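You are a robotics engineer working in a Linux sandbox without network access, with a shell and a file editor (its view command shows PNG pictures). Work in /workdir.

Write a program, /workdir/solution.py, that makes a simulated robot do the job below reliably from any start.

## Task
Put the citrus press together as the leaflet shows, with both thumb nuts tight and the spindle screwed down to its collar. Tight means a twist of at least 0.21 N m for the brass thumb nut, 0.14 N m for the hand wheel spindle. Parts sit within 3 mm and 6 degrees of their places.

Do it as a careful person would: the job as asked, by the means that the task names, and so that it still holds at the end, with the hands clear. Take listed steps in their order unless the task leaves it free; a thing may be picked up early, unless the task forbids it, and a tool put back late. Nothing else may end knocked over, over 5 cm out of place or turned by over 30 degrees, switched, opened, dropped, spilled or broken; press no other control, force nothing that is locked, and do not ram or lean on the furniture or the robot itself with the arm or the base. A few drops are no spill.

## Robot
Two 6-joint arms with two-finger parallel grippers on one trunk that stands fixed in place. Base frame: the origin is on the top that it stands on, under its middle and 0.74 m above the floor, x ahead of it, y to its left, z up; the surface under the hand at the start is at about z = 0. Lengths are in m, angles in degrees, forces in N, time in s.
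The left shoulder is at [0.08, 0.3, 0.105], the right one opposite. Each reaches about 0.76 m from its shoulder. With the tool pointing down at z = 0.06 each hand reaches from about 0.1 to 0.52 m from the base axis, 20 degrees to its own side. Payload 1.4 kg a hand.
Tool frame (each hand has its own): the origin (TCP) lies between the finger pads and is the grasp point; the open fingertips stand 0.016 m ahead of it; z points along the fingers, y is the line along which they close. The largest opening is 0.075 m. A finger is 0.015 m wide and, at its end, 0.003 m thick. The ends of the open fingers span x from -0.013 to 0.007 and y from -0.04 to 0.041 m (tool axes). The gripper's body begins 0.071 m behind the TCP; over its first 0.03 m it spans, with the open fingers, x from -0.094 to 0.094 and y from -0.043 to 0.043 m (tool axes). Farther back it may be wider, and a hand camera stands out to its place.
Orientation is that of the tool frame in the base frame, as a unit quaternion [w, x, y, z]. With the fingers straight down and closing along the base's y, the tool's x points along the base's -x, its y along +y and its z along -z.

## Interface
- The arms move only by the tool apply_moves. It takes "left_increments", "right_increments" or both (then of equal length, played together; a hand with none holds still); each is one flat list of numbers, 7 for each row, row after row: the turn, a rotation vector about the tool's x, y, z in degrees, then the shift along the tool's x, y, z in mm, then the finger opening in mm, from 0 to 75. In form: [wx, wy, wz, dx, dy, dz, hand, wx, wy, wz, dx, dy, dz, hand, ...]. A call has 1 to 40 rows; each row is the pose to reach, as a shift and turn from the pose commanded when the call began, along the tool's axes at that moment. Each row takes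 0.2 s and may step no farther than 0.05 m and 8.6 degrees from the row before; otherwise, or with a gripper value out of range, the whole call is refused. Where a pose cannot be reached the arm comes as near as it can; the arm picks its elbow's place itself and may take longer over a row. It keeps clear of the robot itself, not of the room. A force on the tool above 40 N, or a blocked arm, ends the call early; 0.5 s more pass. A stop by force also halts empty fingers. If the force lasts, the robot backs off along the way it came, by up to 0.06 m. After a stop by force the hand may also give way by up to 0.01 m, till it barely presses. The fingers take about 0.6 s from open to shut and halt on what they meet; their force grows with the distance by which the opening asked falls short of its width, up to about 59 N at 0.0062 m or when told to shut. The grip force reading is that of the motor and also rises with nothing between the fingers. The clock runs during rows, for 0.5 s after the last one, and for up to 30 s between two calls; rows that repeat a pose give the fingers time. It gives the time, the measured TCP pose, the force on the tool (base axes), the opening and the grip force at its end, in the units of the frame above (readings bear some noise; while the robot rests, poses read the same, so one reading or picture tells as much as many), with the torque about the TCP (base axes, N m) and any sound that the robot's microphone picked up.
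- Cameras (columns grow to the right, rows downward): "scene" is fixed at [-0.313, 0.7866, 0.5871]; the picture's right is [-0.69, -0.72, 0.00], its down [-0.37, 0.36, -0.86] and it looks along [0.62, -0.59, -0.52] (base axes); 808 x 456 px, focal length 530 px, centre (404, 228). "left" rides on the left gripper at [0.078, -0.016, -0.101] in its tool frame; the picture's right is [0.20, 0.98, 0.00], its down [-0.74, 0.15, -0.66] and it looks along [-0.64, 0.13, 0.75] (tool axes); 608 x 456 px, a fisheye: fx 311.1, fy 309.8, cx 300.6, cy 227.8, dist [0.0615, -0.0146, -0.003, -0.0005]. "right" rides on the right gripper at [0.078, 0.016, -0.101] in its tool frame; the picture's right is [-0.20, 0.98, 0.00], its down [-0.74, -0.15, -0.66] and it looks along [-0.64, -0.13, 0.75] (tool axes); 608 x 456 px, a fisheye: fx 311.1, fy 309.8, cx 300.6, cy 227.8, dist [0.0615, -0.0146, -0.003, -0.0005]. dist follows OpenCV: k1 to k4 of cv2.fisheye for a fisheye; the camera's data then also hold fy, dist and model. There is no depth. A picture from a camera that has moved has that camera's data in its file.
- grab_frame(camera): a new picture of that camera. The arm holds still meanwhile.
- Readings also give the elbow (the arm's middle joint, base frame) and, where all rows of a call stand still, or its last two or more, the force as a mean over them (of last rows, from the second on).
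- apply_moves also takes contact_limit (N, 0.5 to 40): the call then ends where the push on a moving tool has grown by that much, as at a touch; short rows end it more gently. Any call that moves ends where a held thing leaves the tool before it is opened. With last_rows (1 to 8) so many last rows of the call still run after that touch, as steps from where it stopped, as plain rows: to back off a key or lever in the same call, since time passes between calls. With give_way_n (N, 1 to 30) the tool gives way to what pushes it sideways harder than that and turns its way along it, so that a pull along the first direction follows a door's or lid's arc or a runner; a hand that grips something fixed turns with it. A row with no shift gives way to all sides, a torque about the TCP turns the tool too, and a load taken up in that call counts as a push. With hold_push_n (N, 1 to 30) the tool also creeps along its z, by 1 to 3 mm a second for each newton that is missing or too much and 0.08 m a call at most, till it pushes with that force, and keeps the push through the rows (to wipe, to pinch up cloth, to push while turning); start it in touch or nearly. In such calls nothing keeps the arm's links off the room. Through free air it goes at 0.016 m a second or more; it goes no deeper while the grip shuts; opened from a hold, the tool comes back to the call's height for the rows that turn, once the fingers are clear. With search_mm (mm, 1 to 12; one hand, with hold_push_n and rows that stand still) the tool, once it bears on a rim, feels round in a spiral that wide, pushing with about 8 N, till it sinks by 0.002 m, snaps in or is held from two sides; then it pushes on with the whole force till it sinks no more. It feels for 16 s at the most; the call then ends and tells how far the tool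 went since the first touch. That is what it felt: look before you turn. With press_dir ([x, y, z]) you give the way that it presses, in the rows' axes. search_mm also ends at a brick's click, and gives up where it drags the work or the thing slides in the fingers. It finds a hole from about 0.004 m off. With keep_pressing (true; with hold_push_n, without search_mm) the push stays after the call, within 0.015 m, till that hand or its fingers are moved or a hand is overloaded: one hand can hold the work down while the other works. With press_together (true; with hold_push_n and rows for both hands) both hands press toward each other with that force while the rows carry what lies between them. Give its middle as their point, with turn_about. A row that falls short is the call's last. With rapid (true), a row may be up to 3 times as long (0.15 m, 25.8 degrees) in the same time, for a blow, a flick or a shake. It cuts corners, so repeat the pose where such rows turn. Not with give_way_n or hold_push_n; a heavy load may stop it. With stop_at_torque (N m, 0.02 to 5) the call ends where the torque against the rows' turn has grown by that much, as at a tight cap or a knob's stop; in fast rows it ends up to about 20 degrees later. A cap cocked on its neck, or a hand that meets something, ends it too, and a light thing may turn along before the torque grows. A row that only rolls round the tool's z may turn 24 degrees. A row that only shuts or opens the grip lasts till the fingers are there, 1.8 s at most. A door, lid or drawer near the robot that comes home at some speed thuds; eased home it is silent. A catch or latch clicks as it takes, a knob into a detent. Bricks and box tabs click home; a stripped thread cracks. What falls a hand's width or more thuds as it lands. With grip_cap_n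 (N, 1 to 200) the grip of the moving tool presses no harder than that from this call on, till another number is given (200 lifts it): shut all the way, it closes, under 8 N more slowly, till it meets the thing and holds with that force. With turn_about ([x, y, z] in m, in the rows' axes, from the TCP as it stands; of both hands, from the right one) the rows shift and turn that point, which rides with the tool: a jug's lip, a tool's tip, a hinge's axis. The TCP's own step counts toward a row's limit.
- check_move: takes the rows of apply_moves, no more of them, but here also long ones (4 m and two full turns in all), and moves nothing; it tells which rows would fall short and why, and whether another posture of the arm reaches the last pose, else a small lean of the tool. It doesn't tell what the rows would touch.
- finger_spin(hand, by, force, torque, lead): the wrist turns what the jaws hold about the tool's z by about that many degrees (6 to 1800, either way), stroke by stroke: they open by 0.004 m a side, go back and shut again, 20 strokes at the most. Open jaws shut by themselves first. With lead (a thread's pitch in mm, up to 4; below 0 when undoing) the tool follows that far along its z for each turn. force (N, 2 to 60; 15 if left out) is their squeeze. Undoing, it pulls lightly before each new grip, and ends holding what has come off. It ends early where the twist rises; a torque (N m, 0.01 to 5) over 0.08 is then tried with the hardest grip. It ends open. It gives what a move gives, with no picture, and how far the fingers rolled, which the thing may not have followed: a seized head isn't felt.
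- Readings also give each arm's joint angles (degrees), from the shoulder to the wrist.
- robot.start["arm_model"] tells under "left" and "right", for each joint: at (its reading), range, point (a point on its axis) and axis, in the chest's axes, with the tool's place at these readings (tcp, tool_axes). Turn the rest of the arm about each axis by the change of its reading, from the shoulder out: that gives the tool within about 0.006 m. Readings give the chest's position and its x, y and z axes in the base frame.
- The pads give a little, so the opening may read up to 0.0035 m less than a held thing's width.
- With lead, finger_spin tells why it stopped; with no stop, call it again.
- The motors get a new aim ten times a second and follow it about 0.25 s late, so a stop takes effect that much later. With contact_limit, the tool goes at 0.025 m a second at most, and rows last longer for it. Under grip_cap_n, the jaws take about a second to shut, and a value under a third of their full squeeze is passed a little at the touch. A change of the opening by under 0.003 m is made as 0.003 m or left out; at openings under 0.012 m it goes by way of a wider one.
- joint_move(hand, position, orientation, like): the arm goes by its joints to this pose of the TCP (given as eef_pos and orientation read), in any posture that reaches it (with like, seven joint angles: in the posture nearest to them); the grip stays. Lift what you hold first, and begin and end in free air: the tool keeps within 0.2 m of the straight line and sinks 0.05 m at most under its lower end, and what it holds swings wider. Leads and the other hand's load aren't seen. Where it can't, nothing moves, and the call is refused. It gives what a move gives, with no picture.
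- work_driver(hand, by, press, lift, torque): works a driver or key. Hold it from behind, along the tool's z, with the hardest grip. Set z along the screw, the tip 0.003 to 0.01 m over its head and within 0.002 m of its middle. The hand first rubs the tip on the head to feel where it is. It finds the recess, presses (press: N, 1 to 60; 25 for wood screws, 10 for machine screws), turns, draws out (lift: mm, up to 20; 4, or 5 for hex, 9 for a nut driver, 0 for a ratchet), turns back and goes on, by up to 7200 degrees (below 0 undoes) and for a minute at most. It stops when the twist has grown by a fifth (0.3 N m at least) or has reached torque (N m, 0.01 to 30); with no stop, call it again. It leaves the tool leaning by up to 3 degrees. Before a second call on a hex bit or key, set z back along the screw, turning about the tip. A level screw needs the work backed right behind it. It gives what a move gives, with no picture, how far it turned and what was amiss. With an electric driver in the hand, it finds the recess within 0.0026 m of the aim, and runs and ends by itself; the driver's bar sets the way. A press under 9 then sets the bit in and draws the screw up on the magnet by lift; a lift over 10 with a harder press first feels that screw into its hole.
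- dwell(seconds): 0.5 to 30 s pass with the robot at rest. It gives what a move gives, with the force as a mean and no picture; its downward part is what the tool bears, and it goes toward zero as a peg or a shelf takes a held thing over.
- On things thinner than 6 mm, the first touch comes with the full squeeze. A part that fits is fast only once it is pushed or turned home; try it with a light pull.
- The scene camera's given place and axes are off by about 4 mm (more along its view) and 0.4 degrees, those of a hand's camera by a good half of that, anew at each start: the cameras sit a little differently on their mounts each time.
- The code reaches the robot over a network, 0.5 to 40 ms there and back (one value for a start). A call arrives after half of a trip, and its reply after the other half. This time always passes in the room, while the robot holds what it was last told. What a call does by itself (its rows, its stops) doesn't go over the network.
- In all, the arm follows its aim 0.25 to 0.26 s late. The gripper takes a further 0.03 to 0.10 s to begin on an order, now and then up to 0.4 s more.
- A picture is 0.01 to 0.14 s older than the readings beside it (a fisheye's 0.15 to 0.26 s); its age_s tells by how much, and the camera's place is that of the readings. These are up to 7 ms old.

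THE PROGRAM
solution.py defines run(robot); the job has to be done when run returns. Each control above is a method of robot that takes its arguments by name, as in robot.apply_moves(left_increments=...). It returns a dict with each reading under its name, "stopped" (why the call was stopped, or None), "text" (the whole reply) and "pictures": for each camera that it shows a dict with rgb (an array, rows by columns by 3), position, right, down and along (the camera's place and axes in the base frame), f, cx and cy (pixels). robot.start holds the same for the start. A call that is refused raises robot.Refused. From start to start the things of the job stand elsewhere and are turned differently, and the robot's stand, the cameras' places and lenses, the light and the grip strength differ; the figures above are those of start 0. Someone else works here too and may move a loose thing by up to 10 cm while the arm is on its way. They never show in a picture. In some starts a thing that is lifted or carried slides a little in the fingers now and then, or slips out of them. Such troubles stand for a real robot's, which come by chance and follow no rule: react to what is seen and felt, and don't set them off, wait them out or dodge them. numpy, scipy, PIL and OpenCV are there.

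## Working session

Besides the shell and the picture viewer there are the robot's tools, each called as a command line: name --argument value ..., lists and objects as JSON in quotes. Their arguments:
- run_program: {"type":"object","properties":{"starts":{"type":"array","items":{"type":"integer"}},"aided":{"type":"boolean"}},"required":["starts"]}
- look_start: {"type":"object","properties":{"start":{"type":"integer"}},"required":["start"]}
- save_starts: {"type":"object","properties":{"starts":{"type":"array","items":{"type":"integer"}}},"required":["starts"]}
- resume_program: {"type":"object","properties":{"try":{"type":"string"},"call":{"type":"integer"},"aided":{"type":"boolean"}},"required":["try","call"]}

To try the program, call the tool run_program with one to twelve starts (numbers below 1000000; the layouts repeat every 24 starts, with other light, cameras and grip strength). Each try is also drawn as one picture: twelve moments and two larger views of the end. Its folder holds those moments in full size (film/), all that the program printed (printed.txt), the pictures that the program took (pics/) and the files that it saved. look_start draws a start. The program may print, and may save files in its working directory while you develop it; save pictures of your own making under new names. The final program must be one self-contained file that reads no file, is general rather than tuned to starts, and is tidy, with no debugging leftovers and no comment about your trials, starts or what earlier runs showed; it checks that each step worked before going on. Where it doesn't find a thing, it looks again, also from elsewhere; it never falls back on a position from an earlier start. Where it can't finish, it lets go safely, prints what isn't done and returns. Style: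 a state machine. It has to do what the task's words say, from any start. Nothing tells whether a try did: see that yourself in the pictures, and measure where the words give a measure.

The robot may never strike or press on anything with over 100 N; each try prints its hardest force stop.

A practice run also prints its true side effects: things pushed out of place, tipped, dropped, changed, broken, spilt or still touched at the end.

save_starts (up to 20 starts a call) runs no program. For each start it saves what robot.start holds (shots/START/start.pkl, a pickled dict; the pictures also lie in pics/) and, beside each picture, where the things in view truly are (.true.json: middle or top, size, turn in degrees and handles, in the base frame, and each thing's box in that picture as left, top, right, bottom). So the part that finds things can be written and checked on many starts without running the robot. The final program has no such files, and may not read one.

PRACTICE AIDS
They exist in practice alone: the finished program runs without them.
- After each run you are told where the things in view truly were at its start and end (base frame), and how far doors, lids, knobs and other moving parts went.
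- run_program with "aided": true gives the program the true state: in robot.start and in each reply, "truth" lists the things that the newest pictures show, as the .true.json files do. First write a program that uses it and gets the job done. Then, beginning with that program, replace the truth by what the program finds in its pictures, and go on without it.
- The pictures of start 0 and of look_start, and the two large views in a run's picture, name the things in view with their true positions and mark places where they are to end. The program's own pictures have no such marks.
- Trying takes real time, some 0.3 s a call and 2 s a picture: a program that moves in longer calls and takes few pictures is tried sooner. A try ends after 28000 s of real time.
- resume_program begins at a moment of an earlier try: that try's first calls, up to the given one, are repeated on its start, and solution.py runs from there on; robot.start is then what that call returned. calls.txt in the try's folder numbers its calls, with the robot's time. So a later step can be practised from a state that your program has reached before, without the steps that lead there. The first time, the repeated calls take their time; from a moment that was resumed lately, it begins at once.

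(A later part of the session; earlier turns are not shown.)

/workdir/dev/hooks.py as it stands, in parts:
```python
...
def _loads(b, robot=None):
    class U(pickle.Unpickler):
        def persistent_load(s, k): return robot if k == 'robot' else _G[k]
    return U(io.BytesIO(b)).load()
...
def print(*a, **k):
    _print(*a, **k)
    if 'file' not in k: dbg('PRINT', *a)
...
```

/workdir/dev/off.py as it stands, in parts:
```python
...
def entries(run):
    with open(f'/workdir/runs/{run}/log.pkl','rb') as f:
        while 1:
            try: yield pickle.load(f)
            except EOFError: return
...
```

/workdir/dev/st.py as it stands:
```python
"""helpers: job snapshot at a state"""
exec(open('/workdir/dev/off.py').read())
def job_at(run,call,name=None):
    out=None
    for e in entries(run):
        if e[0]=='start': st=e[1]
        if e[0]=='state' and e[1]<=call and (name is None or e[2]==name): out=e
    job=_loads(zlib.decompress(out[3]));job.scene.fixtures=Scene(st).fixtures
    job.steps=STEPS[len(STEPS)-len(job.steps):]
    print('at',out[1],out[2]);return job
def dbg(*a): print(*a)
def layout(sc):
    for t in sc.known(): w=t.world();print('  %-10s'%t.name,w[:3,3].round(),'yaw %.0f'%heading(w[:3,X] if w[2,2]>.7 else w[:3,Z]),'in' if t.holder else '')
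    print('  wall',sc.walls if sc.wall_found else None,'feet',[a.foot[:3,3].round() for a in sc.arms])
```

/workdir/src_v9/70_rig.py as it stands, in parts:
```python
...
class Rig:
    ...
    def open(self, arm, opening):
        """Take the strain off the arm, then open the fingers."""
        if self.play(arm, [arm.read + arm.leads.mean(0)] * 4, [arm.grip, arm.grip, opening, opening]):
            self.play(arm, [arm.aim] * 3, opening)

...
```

View /tmp/a.png

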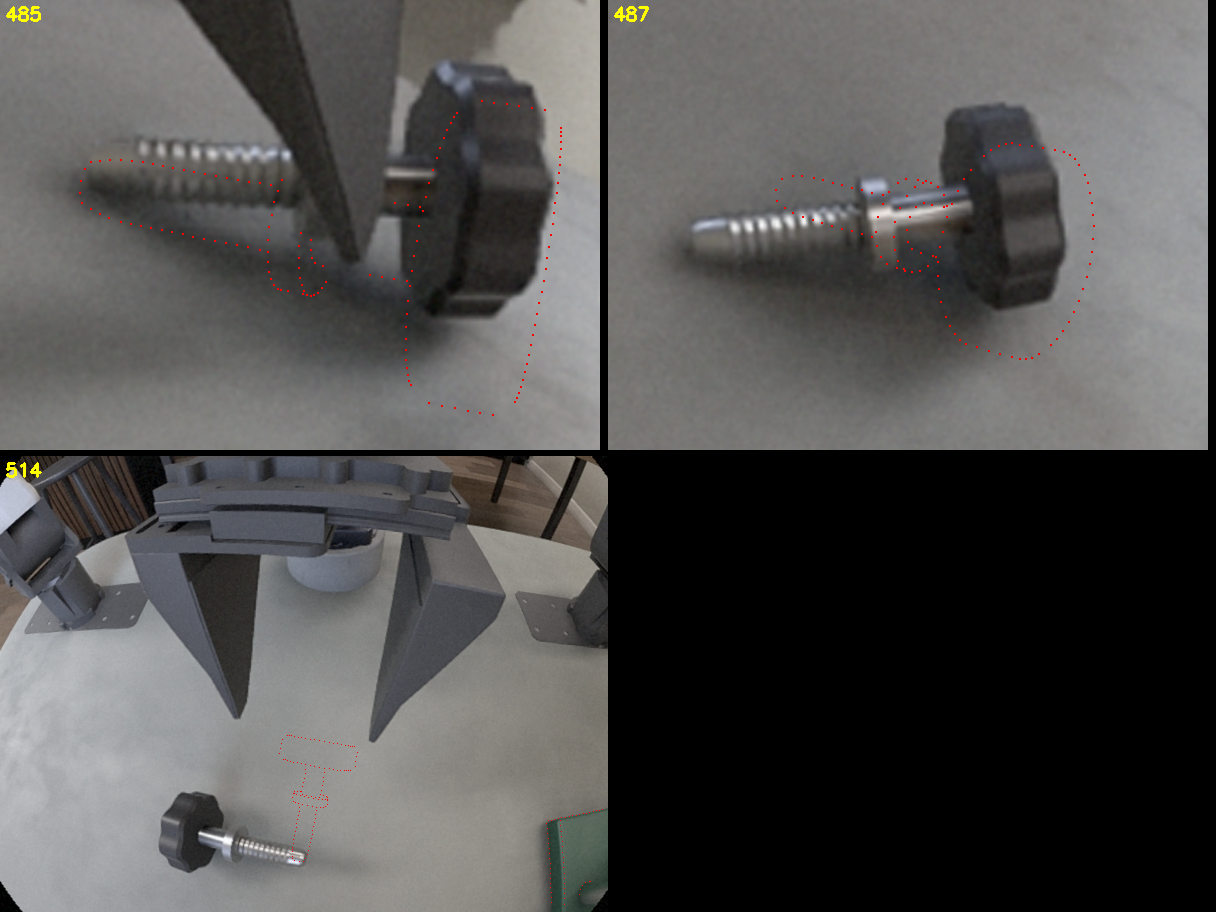

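```bash
cd /workdir && cat dev/jq.py | head -20; python3 dev/jq.py 019_start59 526 539 | cut -c1-200; python3 dev/jq.py 019_start46 634 643 | cut -c1-200; echo; python3 dev/jq.py 019_start46 415 446 | cut -c1-200;  grep -v -E '    see' runs/019_start46/dbg.txt | awk -F'[][ ]' '$2>=416 && $2<=470' | cut -c1-130
```

```text
"""jq.py RUN c0 c1: joint readings and commanded joints (dead reckoned) per call"""
import sys; sys.path.insert(0,'/workdir'); sys.path.insert(0,'/workdir/dev')
import pickle,numpy as np
import solution as S
np.set_printoptions(precision=2,suppress=True,linewidth=220)
run,c0,c1=sys.argv[1],int(sys.argv[2]),int(sys.argv[3])
with open(f'/workdir/runs/{run}/log.pkl','rb') as f:
    while 1:
        try: e=pickle.load(f)
        except EOFError: break
        if e[0]=='start':
            arms={n:S.Arm(n,e[1],0) for n in ('left','right')}; cmd={n:a.drawn_tool(a.read) for n,a in arms.items()}
        if e[0]=='call' and e[2]=='apply_moves':
            k,r=e[3],e[4]
            n='left' if 'left_increments' in k else 'right';R=np.reshape(k[n+'_increments'],(-1,7));a=arms[n]
            a.take(r)
            cmd[n]=a.drawn_tool(a.read) if r['stopped'] else cmd[n]@S.twisted(R[-1,:6])
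            if c0<=e[1]<=c1:
                aim=S.joint_angles(a.drawn_root,cmd[n])
                print(e[1],n[0],len(R),'read',a.read,'aim-read',aim-a.read,'pos',a.drawn_tool(a.read)[:3,3].round(1),'cmd',cmd[n][:3,3].round(1))
526 r 23 read [ 76.82  26.88  57.91  60.02 -61.3   51.5 ] aim-read [0.2  0.82 0.01 1.08 0.89 1.1 ] pos [291.2 120.1 256.2] cmd [288.  122.1 246.7]
527 r 23 read [ 44.31  36.22  43.24  75.03  67.5  -63.19] aim-read [-0.12 -1.28  1.39 -0.81  0.07  0.52] pos [294.4 122.7 256.2] cmd [293.  120.2 260. ]
528 r 3 read [ 44.28  36.16  42.57  76.79  68.01 -63.9 ] aim-read [-0.15 -1.32  2.22 -2.43 -0.33  1.05] pos [290.8 120.  259.4] cmd [292.7 119.5 260.1]
529 r 3 read [ 44.05  35.59  43.21  76.01  67.69 -64.  ] aim-read [ 0.03 -0.83  1.77 -1.83 -0.11  1.22] pos [293.2 119.  260.6] cmd [293.3 119.3 259.7]
530 r 3 read [ 44.1   36.66  42.12  77.14  67.91 -64.19] aim-read [ 0.03 -1.74  3.04 -3.13 -0.29  1.53] pos [293.1 119.9 257.2] cmd [293.3 120.  257.9]
531 r 23 read [ 76.96  26.61  58.52  59.71 -61.11  51.7 ] aim-read [0.05 0.84 0.27 0.86 0.74 1.06] pos [289.7 120.5 254.9] cmd [287.8 121.9 244.3]
532 r 23 read [ 44.15  36.16  43.2   75.82  67.9  -63.39] aim-read [ 0.   -1.5   2.36 -2.15 -0.33  0.92] pos [293.2 120.7 256.9] cmd [293.  119.9 258. ]
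533 r 23 read [ 77.03  26.12  60.06  58.34 -61.29  51.29] aim-read [-0.02  0.7  -1.27  1.24 -0.08  1.33] pos [289.5 120.5 252.3] cmd [289.8 121.5 252.4]
534 r 23 read [ 44.04  35.51  44.53  75.13  67.58 -64.  ] aim-read [ 0.12 -1.03  1.44 -1.79 -0.07  1.39] pos [294.2 119.5 255.3] cmd [293.1 119.9 257.6]
535 r 3 read [ 44.18  36.04  42.91  75.95  67.71 -63.59] aim-read [ 0.04 -1.43  2.88 -2.64 -0.11  1.1 ] pos [293.2 120.5 258.8] cmd [293.  120.6 257.7]
536 r 3 read [ 44.26  36.04  42.08  76.51  68.11 -64.  ] aim-read [-0.06 -1.52  3.89 -3.39 -0.49  1.46] pos [291.5 120.7 263.2] cmd [293.  120.7 257.7]
537 r 6 read [ 44.23  35.58  43.9   74.91  67.99 -63.4 ] aim-read [-0.02 -1.15  2.26 -1.96 -0.51  0.99] pos [292.7 121.3 259. ] cmd [293.3 120.6 257.4]
538 r 3 read [ 44.13  35.99  44.5   74.91  67.69 -63.6 ] aim-read [ 0.05 -1.46  1.73 -1.9  -0.3   1.06] pos [294.4 121.1 252.2] cmd [293.7 120.5 255.9]
539 r 3 read [ 44.24  36.11  42.59  76.48  67.81 -64.  ] aim-read [-0.04 -1.65  3.47 -3.41 -0.38  1.42] pos [292.1 120.3 259.5] cmd [293.5 120.5 257.3]
634 r 23 read [ 50.43  30.7   57.53  51.03  72.19 -46.69] aim-read [-0.08  0.41 -0.72  0.32  0.32 -0.4 ] pos [248.8 161.8 262.2] cmd [249.8 162.6 263.2]
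635 r 23 read [ 84.85  33.1   51.69  58.09 -70.01  47.2 ] aim-read [-0.09 -0.04  0.18 -0.09  0.05 -0.11] pos [247.3 161.2 261.6] cmd [248.  160.8 261. ]
636 r 23 read [ 50.34  30.93  57.68  50.07  72.09 -46.31] aim-read [-0.    0.19 -0.67  1.01  0.45 -0.75] pos [251.3 163.5 260.6] cmd [250.1 162.8 262.3]
637 r 22 read [ 84.8   33.21  51.67  58.36 -69.59  47.01] aim-read [-0.02 -0.26  0.45 -0.36 -0.3  -0.03] pos [247.1 161.2 259.7] cmd [247.7 160.3 260.4]
638 r 24 read [ 50.4   30.75  57.52  51.34  72.32 -46.99] aim-read [-0.04  0.27 -0.29 -0.25  0.29 -0.19] pos [248.6 161.3 261.6] cmd [249.5 162.4 262. ]
639 r 3 read [ 50.35  30.67  58.78  49.5   72.4  -46.3 ] aim-read [ 0.    0.35 -1.37  1.42  0.19 -0.71] pos [250.1 162.8 257.9] cmd [249.6 162.5 261.2]
640 r 3 read [ 50.25  31.3   57.26  51.27  72.39 -47.11] aim-read [ 0.1  -0.28 -0.04 -0.18  0.14 -0.03] pos [251.  162.4 258.9] cmd [249.7 162.5 261.9]
641 r 3 read [ 50.47  31.22  57.76  50.65  72.18 -46.91] aim-read [-0.06 -0.38 -0.35  0.26  0.3  -0.05] pos [250.  163.6 257.2] cmd [249.1 162.4 262.5]
642 r 3 read [ 50.34  30.99  58.29  49.6   72.51 -46.3 ] aim-read [ 0.03 -0.34 -0.82  1.23  0.   -0.53] pos [250.7 163.7 258.1] cmd [248.9 161.9 263.7]
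643 r 3 read [ 50.44  30.28  57.99  50.3   72.31 -46.5 ] aim-read [-0.04  0.28 -0.66  0.71  0.09 -0.46] pos [248.4 161.7 264.2] cmd [248.8 161.6 264.9]

415 r 19 read [ 67.09  27.86  42.6   73.32  41.6  -39.9 ] aim-read [ 0.01  1.14 -2.74  0.63 -0.22 -0.26] pos [154.9 154.1 281.8] cmd [157.2 157.8 286.6]
416 r 7 read [ 65.05  29.27  44.43  71.95  42.79 -42.79] aim-read [-0.36  0.48 -2.29  0.76 -0.06 -0.05] pos [172.6 158.  264.8] cmd [176.2 158.6 272.2]
418 r 3 read [ 65.35  29.23  45.08  71.85  42.78 -42.61] aim-read [-0.29  0.11 -1.98  0.66  0.15  0.23] pos [169.9 158.  261.7] cmd [171.9 157.8 270.7]
420 r 4 read [ 69.48  33.11  31.69  78.69  32.99 -33.8 ] aim-read [-0.05  2.03 -4.5   2.14 -0.52  0.48] pos [157.6 160.9 280.7] cmd [159.8 162.3 283.8]
421 r 6 read [ 67.59  30.85  40.39  75.04  34.59 -35.51] aim-read [-0.8   1.05 -3.84  1.01 -0.63 -0.33] pos [168.7 156.4 259.9] cmd [178.4 158.1 270. ]
423 r 7 read [ 67.49  31.64  38.91  76.19  34.79 -35.6 ] aim-read [-0.91  0.65 -3.    0.28 -0.91 -0.34] pos [169.  156.1 260. ] cmd [180.6 157.9 269.6]
424 r 7 read [ 67.39  31.86  39.27  76.19  35.1  -35.8 ] aim-read [-0.99  0.62 -3.54  0.26 -1.42 -0.32] pos [169.1 156.2 256.7] cmd [183.  158.2 268.8]
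425 r 8 read [ 67.35  31.63  39.84  75.63  35.18 -35.7 ] aim-read [-1.13  0.99 -4.28  0.81 -1.7  -0.59] pos [169.4 156.8 256.4] cmd [185.3 158.4 268.5]
426 r 8 read [ 67.32  32.03  38.99  76.26  35.3  -35.8 ] aim-read [-1.26  0.77 -3.6   0.36 -2.01 -0.67] pos [169.4 156.7 257. ] cmd [187.3 158.  267.5]
427 r 8 read [ 67.15  32.54  38.21  76.89  35.58 -36.11] aim-read [-1.24  0.34 -3.01 -0.31 -2.47 -0.53] pos [170.2 156.6 256.4] cmd [189.3 158.2 267.7]
429 r 8 read [ 67.15  33.02  36.76  78.04  35.38 -36.21] aim-read [-1.27  0.32 -2.84 -0.86 -2.42 -0.48] pos [170.3 155.5 258.3] cmd [190.1 158.4 269.8]
430 r 7 read [ 66.12  31.95  37.41  75.97  33.   -36.8 ] aim-read [-0.3   1.29 -3.66  1.03 -0.25  0.11] pos [186.9 156.1 264.1] cmd [191.4 158.7 271.6]
431 r 6 read [ 66.34  32.99  35.58  76.58  32.92 -36.4 ] aim-read [-0.32  0.43 -2.02  0.6  -0.07 -0.14] pos [186.2 158.9 264.6] cmd [189.5 159.2 270.9]
432 r 6 read [ 66.47  32.28  37.4   76.31  32.99 -36.3 ] aim-read [-0.27  1.06 -3.81  1.03  0.03 -0.2 ] pos [183.7 156.4 261. ] cmd [187.2 158.9 271.3]
433 r 6 read [ 66.98  32.58  37.1   76.41  33.1  -36.2 ] aim-read [-0.59  0.94 -3.69  1.1   0.1  -0.29] pos [179.6 158.2 260.2] cmd [185.3 159.4 270.7]
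435 r 6 read [ 66.88  32.21  37.34  75.75  33.49 -36.9 ] aim-read [-0.4   0.93 -3.18  1.31  0.16  0.27] pos [180.2 159.4 263.3] cmd [183.3 159.7 270.9]
436 r 3 read [ 66.83  32.21  37.22  76.02  33.71 -36.5 ] aim-read [-0.26  0.98 -3.15  1.21  0.09  0.06] pos [179.4 158.5 263.7] cmd [181.9 159.5 270.8]
437 r 3 read [ 66.96  32.3   37.07  76.16  33.89 -36.31] aim-read [-0.28  0.94 -3.    1.19  0.02 -0.07] pos [177.7 158.7 263.8] cmd [180.6 159.5 270.4]
438 r 3 read [ 67.1   32.19  37.97  75.96  34.   -36.7 ] aim-read [-0.37  1.06 -3.9   1.44 -0.07  0.3 ] pos [176.3 158.6 260.2] cmd [180.  159.5 270.2]
439 r 6 read [ 67.02  32.45  36.86  76.78  34.01 -36.5 ] aim-read [-0.3   0.8  -2.78  0.76 -0.1   0.25] pos [176.4 157.5 262.8] cmd [179.9 159.  269.9]
440 r 7 read [ 67.04  29.53  43.32  71.5   34.01 -36.2 ] aim-read [-0.26  0.69 -1.17  0.73 -0.11  0.04] pos [177.3 160.3 259.6] cmd [180.  160.4 259.2]
441 r 22 read [ 67.07  30.43  41.69  72.97  33.99 -35.91] aim-read [-0.29  1.94 -2.52  3.17 -0.88 -0.27] pos [176.6 159.6 259. ] cmd [180.3 155.8 251.2]
442 r 6 read [ 67.01  29.35  43.73  71.31  34.1  -36.3 ] aim-read [-0.23  1.22 -1.34  1.53 -0.51  0.15] pos [177.2 160.  259.2] cmd [180.1 158.8 253.9]
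443 r 22 read [ 67.24  30.42  41.7   72.89  33.58 -36.11] aim-read [-0.46  2.1  -2.37  3.54 -0.63 -0.06] pos [176.6 160.1 258.7] cmd [180.4 154.9 248.6]
444 r 6 read [ 67.14  29.13  44.32  70.6   34.28 -36.1 ] aim-read [-0.37  1.44 -1.93  2.23 -0.72 -0.04] pos [176.  161.3 259.1] cmd [180.3 158.8 253.8]
445 r 23 read [ 67.2   30.52  41.51  73.1   33.7  -36.1 ] aim-read [-0.43  2.18 -2.1   3.65 -0.95 -0.07] pos [176.5 159.8 258.7] cmd [180.6 154.  246. ]
446 r 7 read [ 67.15  28.96  44.59  70.42  34.29 -36.2 ] aim-read [-0.38  1.61 -2.2   2.41 -0.77  0.05] pos [175.9 161.2 259.2] cmd [180.5 158.8 253.8]
[416 1036s] line_up cpu 71
[417 1036s]   in hand True [ 0.4 -0.2  0.1 -1.2  0.4  0.5]
[417 1036s]   miss 7.57 sd [0.43 0.89 0.16]
[417 1036s] PRINT line_up: the right arm cannot reach there
[417 1036s] recover cpu 71
[417 1036s] retreat cpu 71
[418 1037s] deliver cpu 71
[419 1037s]   in hand True [ 0.5 -0.3 -0.  -1.1  0.4  0.4]
[421 1041s] line_up cpu 71
[422 1041s]   in hand True [ 0.5 -0.3 -0.  -1.   0.5  0.2]
[422 1041s]   miss 12.49 sd [0.26 0.7  0.18]
[428 1051s]   in hand True [ 0.5 -0.6 -0.  -1.   0.5  0.1]
[428 1051s]   miss 12.81 sd [0.26 0.66 0.18]
[434 1061s]   in hand True [ 0.6 -0.3 -0.  -1.   0.5 -0.1]
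[434 1061s]   miss 2.85 sd [0.23 0.64 0.17]
[439 1068s] lower cpu 73
[440 1070s]   sink 8.0 radius 0 -> 13.78 [-0.33  1.24]
[442 1077s]   sink 8.0 radius 1.2 -> 13.72 [-0.62  0.97]
[444 1084s]   sink 8.0 radius 2.2 -> 13.77 [-2.71  2.45]
[446 1091s]   sink 8.0 radius 3.2 -> 13.96 [-2.98  2.39]
[446 1091s] PRINT lower: the nut does not go down
[446 1091s] recover cpu 73
[446 1091s] retreat cpu 73
[447 1092s] deliver cpu 73
[448 1092s]   in hand True [-0.3  5.1  0.3 -3.5 -0.   5. ]
[450 1096s] line_up cpu 73
[451 1096s]   in hand True [ 0.1  0.2  0.  -2.1  0.2  1.6]
[451 1096s]   miss 2.75 sd [0.21 1.08 0.15]
[456 1102s]   in hand True [ 0.3  0.4 -0.1 -1.8  0.3  1.1]
[456 1102s]   miss 1.79 sd [0.18 0.86 0.18]
[461 1108s] lower cpu 74
[462 1110s]   sink 8.0 radius 0 -> 12.43 [-0.29  0.55]
[463 1115s]   sink 8.0 radius 1.2 -> 7.55 [-0.54 -0.5 ]
[463 1115s] start_thread cpu 74
[464 1116s]   push 7.15
[465 1120s]   started 60.0 7.66
[465 1120s] release cpu 74
[467 1124s] check cpu 74
[468 1124s]   sits rise 7.6 aside 0.1 tilt 0.3 [([309, 174, 236], -9.0, 0), ([165, 173, 243], -145.0, 0)]
[468 1124s]   sits rise 7.6 aside 0.1 tilt 0.3 [([309, 174, 236], -9.0, 0), ([165, 173, 243], -145.0, 0)]
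[468 1124s] choose cpu 74
[468 1124s] take_up cpu 74
[470 1130s]   swing right tilt 68 90.0
```

```bash
cd /workdir && cat > /tmp/l.py <<'E'
exec(open('/workdir/dev/st.py').read())
run,side=sys.argv[1],int(sys.argv[2]);c0,c1=int(sys.argv[3]),int(sys.argv[4])
for e in entries(run):
    if e[0]=='state' and c0<=e[1]<=c1:
        j=_loads(zlib.decompress(e[3]));a=j.scene.arms[side]
        print(e[1],e[2],'read',a.read.round(),'aim-read',a.aim-a.read,'leads',a.leads.mean(0),'F',a.force)
    if e[0]=='call' and c0<=e[1]<=c1 and e[5] and ('short' in e[5] or 'stopped' in e[5]): print('   ',e[1],[(k,v) for k,v in e[4].items() if 'reach' in k or k=='stopped'])
E
python3 /tmp/l.py 019_start46 1 0 470 | awk '{k=$4 $5 $6 $7 $8; if(k!=p) print; p=k}' | cut -c1-220; python3 /tmp/l.py 019_start59 1 400 545 | awk '{k=$4 $5 $6 $7 $8; if(k!=p) print; p=k}' | cut -c1-220
```

```text
0 get_up read [ 0. 26. 72. 83.  1.  0.] aim-read [0. 0. 0. 0. 0. 0.] leads [0. 0. 0. 0. 0. 0.] F [1.2 0.4 0. ]
4 find_base read [  1. -40.  93.  69.  -0.   0.] aim-read [-0.41 -0.1   0.09 -0.24  0.3  -0.1 ] leads [0. 0. 0. 0. 0. 0.] F [ 0.4 -3.3  2.9]
45 find_parts read [-110.   -1.   55.   83.    0.   -2.] aim-read [-0.32  0.39 -0.08  0.37 -0.17  0.13] leads [0. 0. 0. 0. 0. 0.] F [ 0.3  0.  -1.4]
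58 choose read [-72. -46. 114.  81.  19. 111.] aim-read [-0.85 -0.5   0.61  0.64  0.58 -1.23] leads [0. 0. 0. 0. 0. 0.] F [4.5 0.5 3.5]
65 grasp read [-110.   -1.   55.   83.    0.   -2.] aim-read [-0.14  0.06  0.43 -0.43 -0.43 -0.27] leads [0. 0. 0. 0. 0. 0.] F [ 2.1  2.2 -3.4]
124 lower read [50. -1. 93. 34. 37. 25.] aim-read [ 0.14  0.52 -0.11 -0.33  0.51  0.27] leads [0. 0. 0. 0. 0. 0.] F [ 0.1 -0.7  0.1]
127 release read [50. -1. 93. 33. 37. 25.] aim-read [ 0.1   0.52 -0.17 -0.3   0.54  0.27] leads [0. 0. 0. 0. 0. 0.] F [ 0.  -0.5  0.6]
138 grasp read [-111.   -1.   56.   82.    1.   -3.] aim-read [ 0.65  0.6  -0.51  0.48 -1.06  0.45] leads [0. 0. 0. 0. 0. 0.] F [ 1.8  1.9 -5. ]
146 lower read [-111.   -1.   56.   83.    1.   -2.] aim-read [ 0.74  0.55 -0.36  0.36 -1.06  0.45] leads [0. 0. 0. 0. 0. 0.] F [ 1.7  2.  -2.9]
150 release read [-111.   -1.   56.   82.    1.   -3.] aim-read [ 0.76  0.55 -0.34  0.39 -1.05  0.45] leads [0. 0. 0. 0. 0. 0.] F [ 0.6  1.2 -3.5]
159 grasp read [-111.   -1.   55.   83.    1.   -3.] aim-read [ 0.86  0.54 -0.23  0.33 -1.05  0.45] leads [0. 0. 0. 0. 0. 0.] F [ 0.7  1.3 -2.2]
169 lower read [ 36.  18.  76.  54.  44. -17.] aim-read [ 0.2   1.07 -0.48  0.18  0.6  -0.62] leads [0. 0. 0. 0. 0. 0.] F [ 1.  -1.2  2.1]
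185 grasp read [ 18. -13. 136.  28. -24.  31.] aim-read [ 0.08 -0.07  0.05 -0.23  0.04 -0.06] leads [-0.04 -0.11  0.07 -0.16  0.03 -0.03] F [-3.2 -0.3 -1.6]
187 deliver read [ 18. -16. 122.  46. -24.  31.] aim-read [-0.   -0.41 -0.45 -0.62  0.09  0.13] leads [-0.03 -0.23 -0.11 -0.34  0.05  0.04] F [ 0.1  0.2 -2.2]
190 line_up read [67. 33. 42. 68.  1. -1.] aim-read [ 0.12 -0.9  -0.59 -0.49 -0.01 -0.  ] leads [ 0.04 -0.41 -0.29 -0.4   0.03  0.02] F [-2.  -3.3 -3.6]
199 lower read [67. 31. 45. 66.  1. -1.] aim-read [ 0.   -1.05  0.32 -0.82 -0.   -0.05] leads [-0.03 -0.88  0.38 -0.95  0.07 -0.07] F [-1.2 -1.5 -3.4]
208 release read [67. 26. 64. 52.  1. -1.] aim-read [ 0.1  -0.84  0.47 -1.18  0.06 -0.05] leads [-0.02 -0.74  0.24 -0.93  0.12 -0.06] F [-1.4 -2.2 -2.4]
210 check read [67. 28. 52. 60.  2. -1.] aim-read [ 0.08 -0.34  0.37 -0.08  0.05  0.09] leads [ 0.02 -0.57  0.29 -0.75  0.09  0.  ] F [-1.  -1.8 -2.2]
217 grasp read [-109.   -2.   56.   82.    0.   -1.] aim-read [-0.46  0.64 -0.7   0.75 -0.19 -0.52] leads [ 0.02 -0.57  0.29 -0.75  0.09  0.  ] F [ 0.5  2.  -4.8]
219 deliver read [-110.   -2.   56.   82.    0.   -1.] aim-read [-0.42  0.65 -0.71  0.74 -0.22 -0.53] leads [ 0.02 -0.57  0.29 -0.75  0.09  0.  ] F [1.5 0.1 0. ]
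228 lower read [ 35.  28.  46.  55.  50. -33.] aim-read [ 0.32  0.53 -0.08 -0.58  0.54 -0.27] leads [ 0.02 -0.57  0.29 -0.75  0.09  0.  ] F [-4.8 -2.2 -2.7]
244 grasp read [ 54.  26.  92.  51. -48.  72.] aim-read [-0.01 -0.17 -0.25 -0.02  0.05 -0.18] leads [ 0.07 -0.28 -0.13 -0.24 -0.    0.02] F [ 0.2 -2.  -1.9]
246 deliver read [ 54.  24.  79.  66. -48.  71.] aim-read [ 0.25 -0.17  0.22 -0.06 -0.27  0.08] leads [ 0.15 -0.23  0.02 -0.16 -0.11  0.04] F [-1.9 -4.9 -1.2]
249 line_up read [77. 18. 53. 60. -7.  5.] aim-read [ 0.18 -0.01 -0.08 -0.17  0.14 -0.18] leads [ 0.16 -0.14 -0.02 -0.16 -0.01 -0.05] F [-1.2 -3.9 -4.9]
259 lower read [78. 16. 59. 55. -7.  5.] aim-read [ 0.18 -0.2   0.09 -0.09 -0.2  -0.15] leads [ 0.19 -0.28  0.08 -0.19 -0.22 -0.06] F [ 0.6 -0.4 -0.9]
265 release read [78.  9. 96. 24. -8.  5.] aim-read [ 0.05 -0.17  0.67  0.77  0.09 -0.28] leads [ 0.19 -0.28  0.08 -0.19 -0.22 -0.06] F [1.1 1.3 1.2]
267 check read [79.  5. 82. 42. -8.  6.] aim-read [ 0.16 -0.41  0.63 -0.3  -0.11  0.14] leads [ 0.18 -0.33  0.26 -0.23 -0.17  0.02] F [ 0.4 -1.5 -1. ]
275 grasp read [-109.   -2.   55.   83.   -1.   -2.] aim-read [-0.17  0.35  0.33  0.33  0.45 -0.14] leads [ 0.18 -0.33  0.26 -0.23 -0.17  0.02] F [ 1.6  2.  -2.8]
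277 deliver read [-110.   -2.   55.   82.   -1.   -2.] aim-read [-0.16  0.35  0.33  0.33  0.45 -0.14] leads [ 0.18 -0.33  0.26 -0.23 -0.17  0.02] F [ 1.2  2.4 -3.4]
294 lower read [ 47.   1.  76.  49.  28. -24.] aim-read [ 0.26  0.37  0.26 -0.61  0.3  -0.22] leads [ 0.18 -0.33  0.26 -0.23 -0.17  0.02] F [ 1.  -0.3  0.4]
312 grasp read [-109.   -2.   55.   83.    0.   -2.] aim-read [-0.26  0.46  0.07  0.23 -0.32  0.43] leads [ 0.18 -0.33  0.26 -0.23 -0.17  0.02] F [ 0.   1.9 -3.6]
323 lower read [ 56. -14.  94.  34.   9. -39.] aim-read [ 0.73 -0.74  1.1  -1.2  -0.56 -0.43] leads [ 0.18 -0.33  0.26 -0.23 -0.17  0.02] F [2.5 0.4 1.7]
335 screw read [-109.   -2.   55.   82.    0.   -2.] aim-read [-0.56  0.41 -0.39  0.89 -0.29  0.16] leads [ 0.18 -0.33  0.26 -0.23 -0.17  0.02] F [ 0.2  0.5 -1.8]
391 tighten read [-109.   -1.   55.   82.   -0.   -2.] aim-read [-0.34  0.24 -0.22  0.45  0.03 -0.04] leads [ 0.18 -0.33  0.26 -0.23 -0.17  0.02] F [-1.2  0.   0.2]
    395 [('stopped', 'stopped in row 13 (left hand): the torque grew by the amount asked; the commanded pose is now the measured one')]
    399 [('stopped', 'stopped in row 12 (left hand): the torque grew by the amount asked; the commanded pose is now the measured one')]
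402 check read [-109.   -1.   55.   82.   -0.   -2.] aim-read [-0.34  0.24 -0.22  0.45  0.03 -0.04] leads [ 0.18 -0.33  0.26 -0.23 -0.17  0.02] F [-0.4 -0.5 -0.1]
411 grasp read [ -2.  21. 111.  38.  47. -73.] aim-read [-0.05 -0.4  -0.16 -0.4   0.34  0.59] leads [ 0.02 -0.37 -0.17 -0.23  0.27  0.45] F [ 2.7 -0.8 -0.4]
413 deliver read [ -2.  15. 101.  53.  47. -74.] aim-read [ 0.02 -0.47 -0.41 -0.2   0.45  0.75] leads [ 0.02 -0.41 -0.27 -0.22  0.27  0.58] F [ 7.4 -2.4  0.4]
416 line_up read [ 65.  29.  44.  72.  43. -43.] aim-read [-0.36  0.48 -2.29  0.76 -0.06 -0.05] leads [-0.14 -0.23 -0.45 -0.04  0.13  0.4 ] F [4.4 5.4 4. ]
418 deliver read [ 65.  29.  45.  72.  43. -43.] aim-read [-0.29  0.12 -1.98  0.66  0.15  0.23] leads [-0.2  -0.08 -0.63  0.14  0.13  0.4 ] F [2.5 3.2 2. ]
421 line_up read [ 68.  31.  40.  75.  35. -36.] aim-read [-0.8   1.05 -3.84  1.01 -0.63 -0.33] leads [-0.38  0.1  -0.81  0.32 -0.05  0.22] F [-0.2  4.4  2.4]
439 lower read [ 67.  32.  37.  77.  34. -36.] aim-read [-0.3   0.8  -2.79  0.76 -0.1   0.25] leads [-0.34  0.87 -2.5   1.07 -0.06  0.16] F [-2.3 -4.4 -5. ]
446 recover read [ 67.  29.  45.  70.  34. -36.] aim-read [-0.38  1.61 -2.21  2.41 -0.77  0.05] leads [-0.34  0.87 -2.5   1.07 -0.06  0.16] F [-1.4 -2.6  0.6]
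447 deliver read [ 67.  31.  41.  73.  35. -36.] aim-read [-0.31  0.41 -2.52  1.04 -0.37  0.13] leads [-0.33  0.69 -2.5   1.06 -0.19  0.16] F [-0.4  0.6 -0.4]
450 line_up read [ 71.  15.  69.  49.  16. -13.] aim-read [-0.42 -0.74 -1.   -0.88 -0.06 -0.02] leads [-0.37  0.51 -2.32  0.88 -0.13  0.09] F [1.7 4.2 2.1]
461 lower read [ 71.  20.  59.  57.  16. -14.] aim-read [-0.31  0.22 -2.35  0.71  0.2   0.02] leads [-0.36  0.29 -2.13  0.46  0.13 -0.  ] F [-1.7 -1.4 -3.6]
463 start_thread read [ 71.  19.  61.  56.  15. -15.] aim-read [-0.42  0.65 -1.31  1.96  0.12  0.55] leads [-0.36  0.29 -2.13  0.46  0.13 -0.  ] F [1.9 5.2 4.1]
465 release read [ 85.  33.  38.  78. -36.  40.] aim-read [-0.38  2.04 -2.89  3.33  0.94  1.02] leads [-0.36  0.29 -2.13  0.46  0.13 -0.  ] F [-0.2 -7.5 -3.9]
467 check read [ 86.  31.  33.  85. -36.  42.] aim-read [-0.35  1.51 -5.01  2.22 -0.19  0.12] leads [-0.36  0.47 -2.31  0.64 -0.    0.05] F [ 0.7 -6.8 -5.2]
469 tighten read [ 63.  28.  64.  32.  50. -27.] aim-read [ 0.09  0.04 -0.25  0.01 -0.24  0.09] leads [ 0.01  0.04 -0.32  0.34 -0.07 -0.11] F [-0.8 -1.   0.2]
    478 [('stopped', 'stopped in row 23 (right hand): the torque grew by the amount asked; the commanded pose is now the measured one')]
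    483 [('stopped', 'stopped in row 9 (right hand): the torque grew by the amount asked; the commanded pose is now the measured one')]
486 check read [ 64.  32.  51.  41.  50. -27.] aim-read [-0.02 -0.41  0.53 -0.45 -0.71  0.62] leads [-0.01 -0.16 -0.08 -0.07 -0.2   0.08] F [5.3 8.7 5.3]
500 grasp read [-108.   -1.   56.   79.    1.   -1.] aim-read [-1.61 -0.24 -0.3   1.05  0.15 -0.16] leads [-0.01 -0.16 -0.08 -0.07 -0.2   0.08] F [ 0.  -2.4  3.1]
509 lower read [33.  4. 85. 43. 40.  6.] aim-read [-0.28 -0.02  1.1  -0.54  0.47  0.06] leads [-0.01 -0.16 -0.08 -0.07 -0.2   0.08] F [ 0.1 -1.6  3. ]
525 screw read [ 44.  36.  43.  76.  68. -64.] aim-read [-0.02 -1.13  1.71 -1.82 -0.25  1.11] leads [ 0.03 -1.03  1.   -1.15 -0.21  1.04] F [-8.9 -4.  -5.7]
541 choose read [ 45.  45.  19.  88.  67. -61.] aim-read [-0.01 -3.07  6.95 -3.84 -0.11  0.93] leads [ 0.01 -1.66  2.33 -2.35 -0.25  1.11] F [-3.8 -3.5 -2.1]
```

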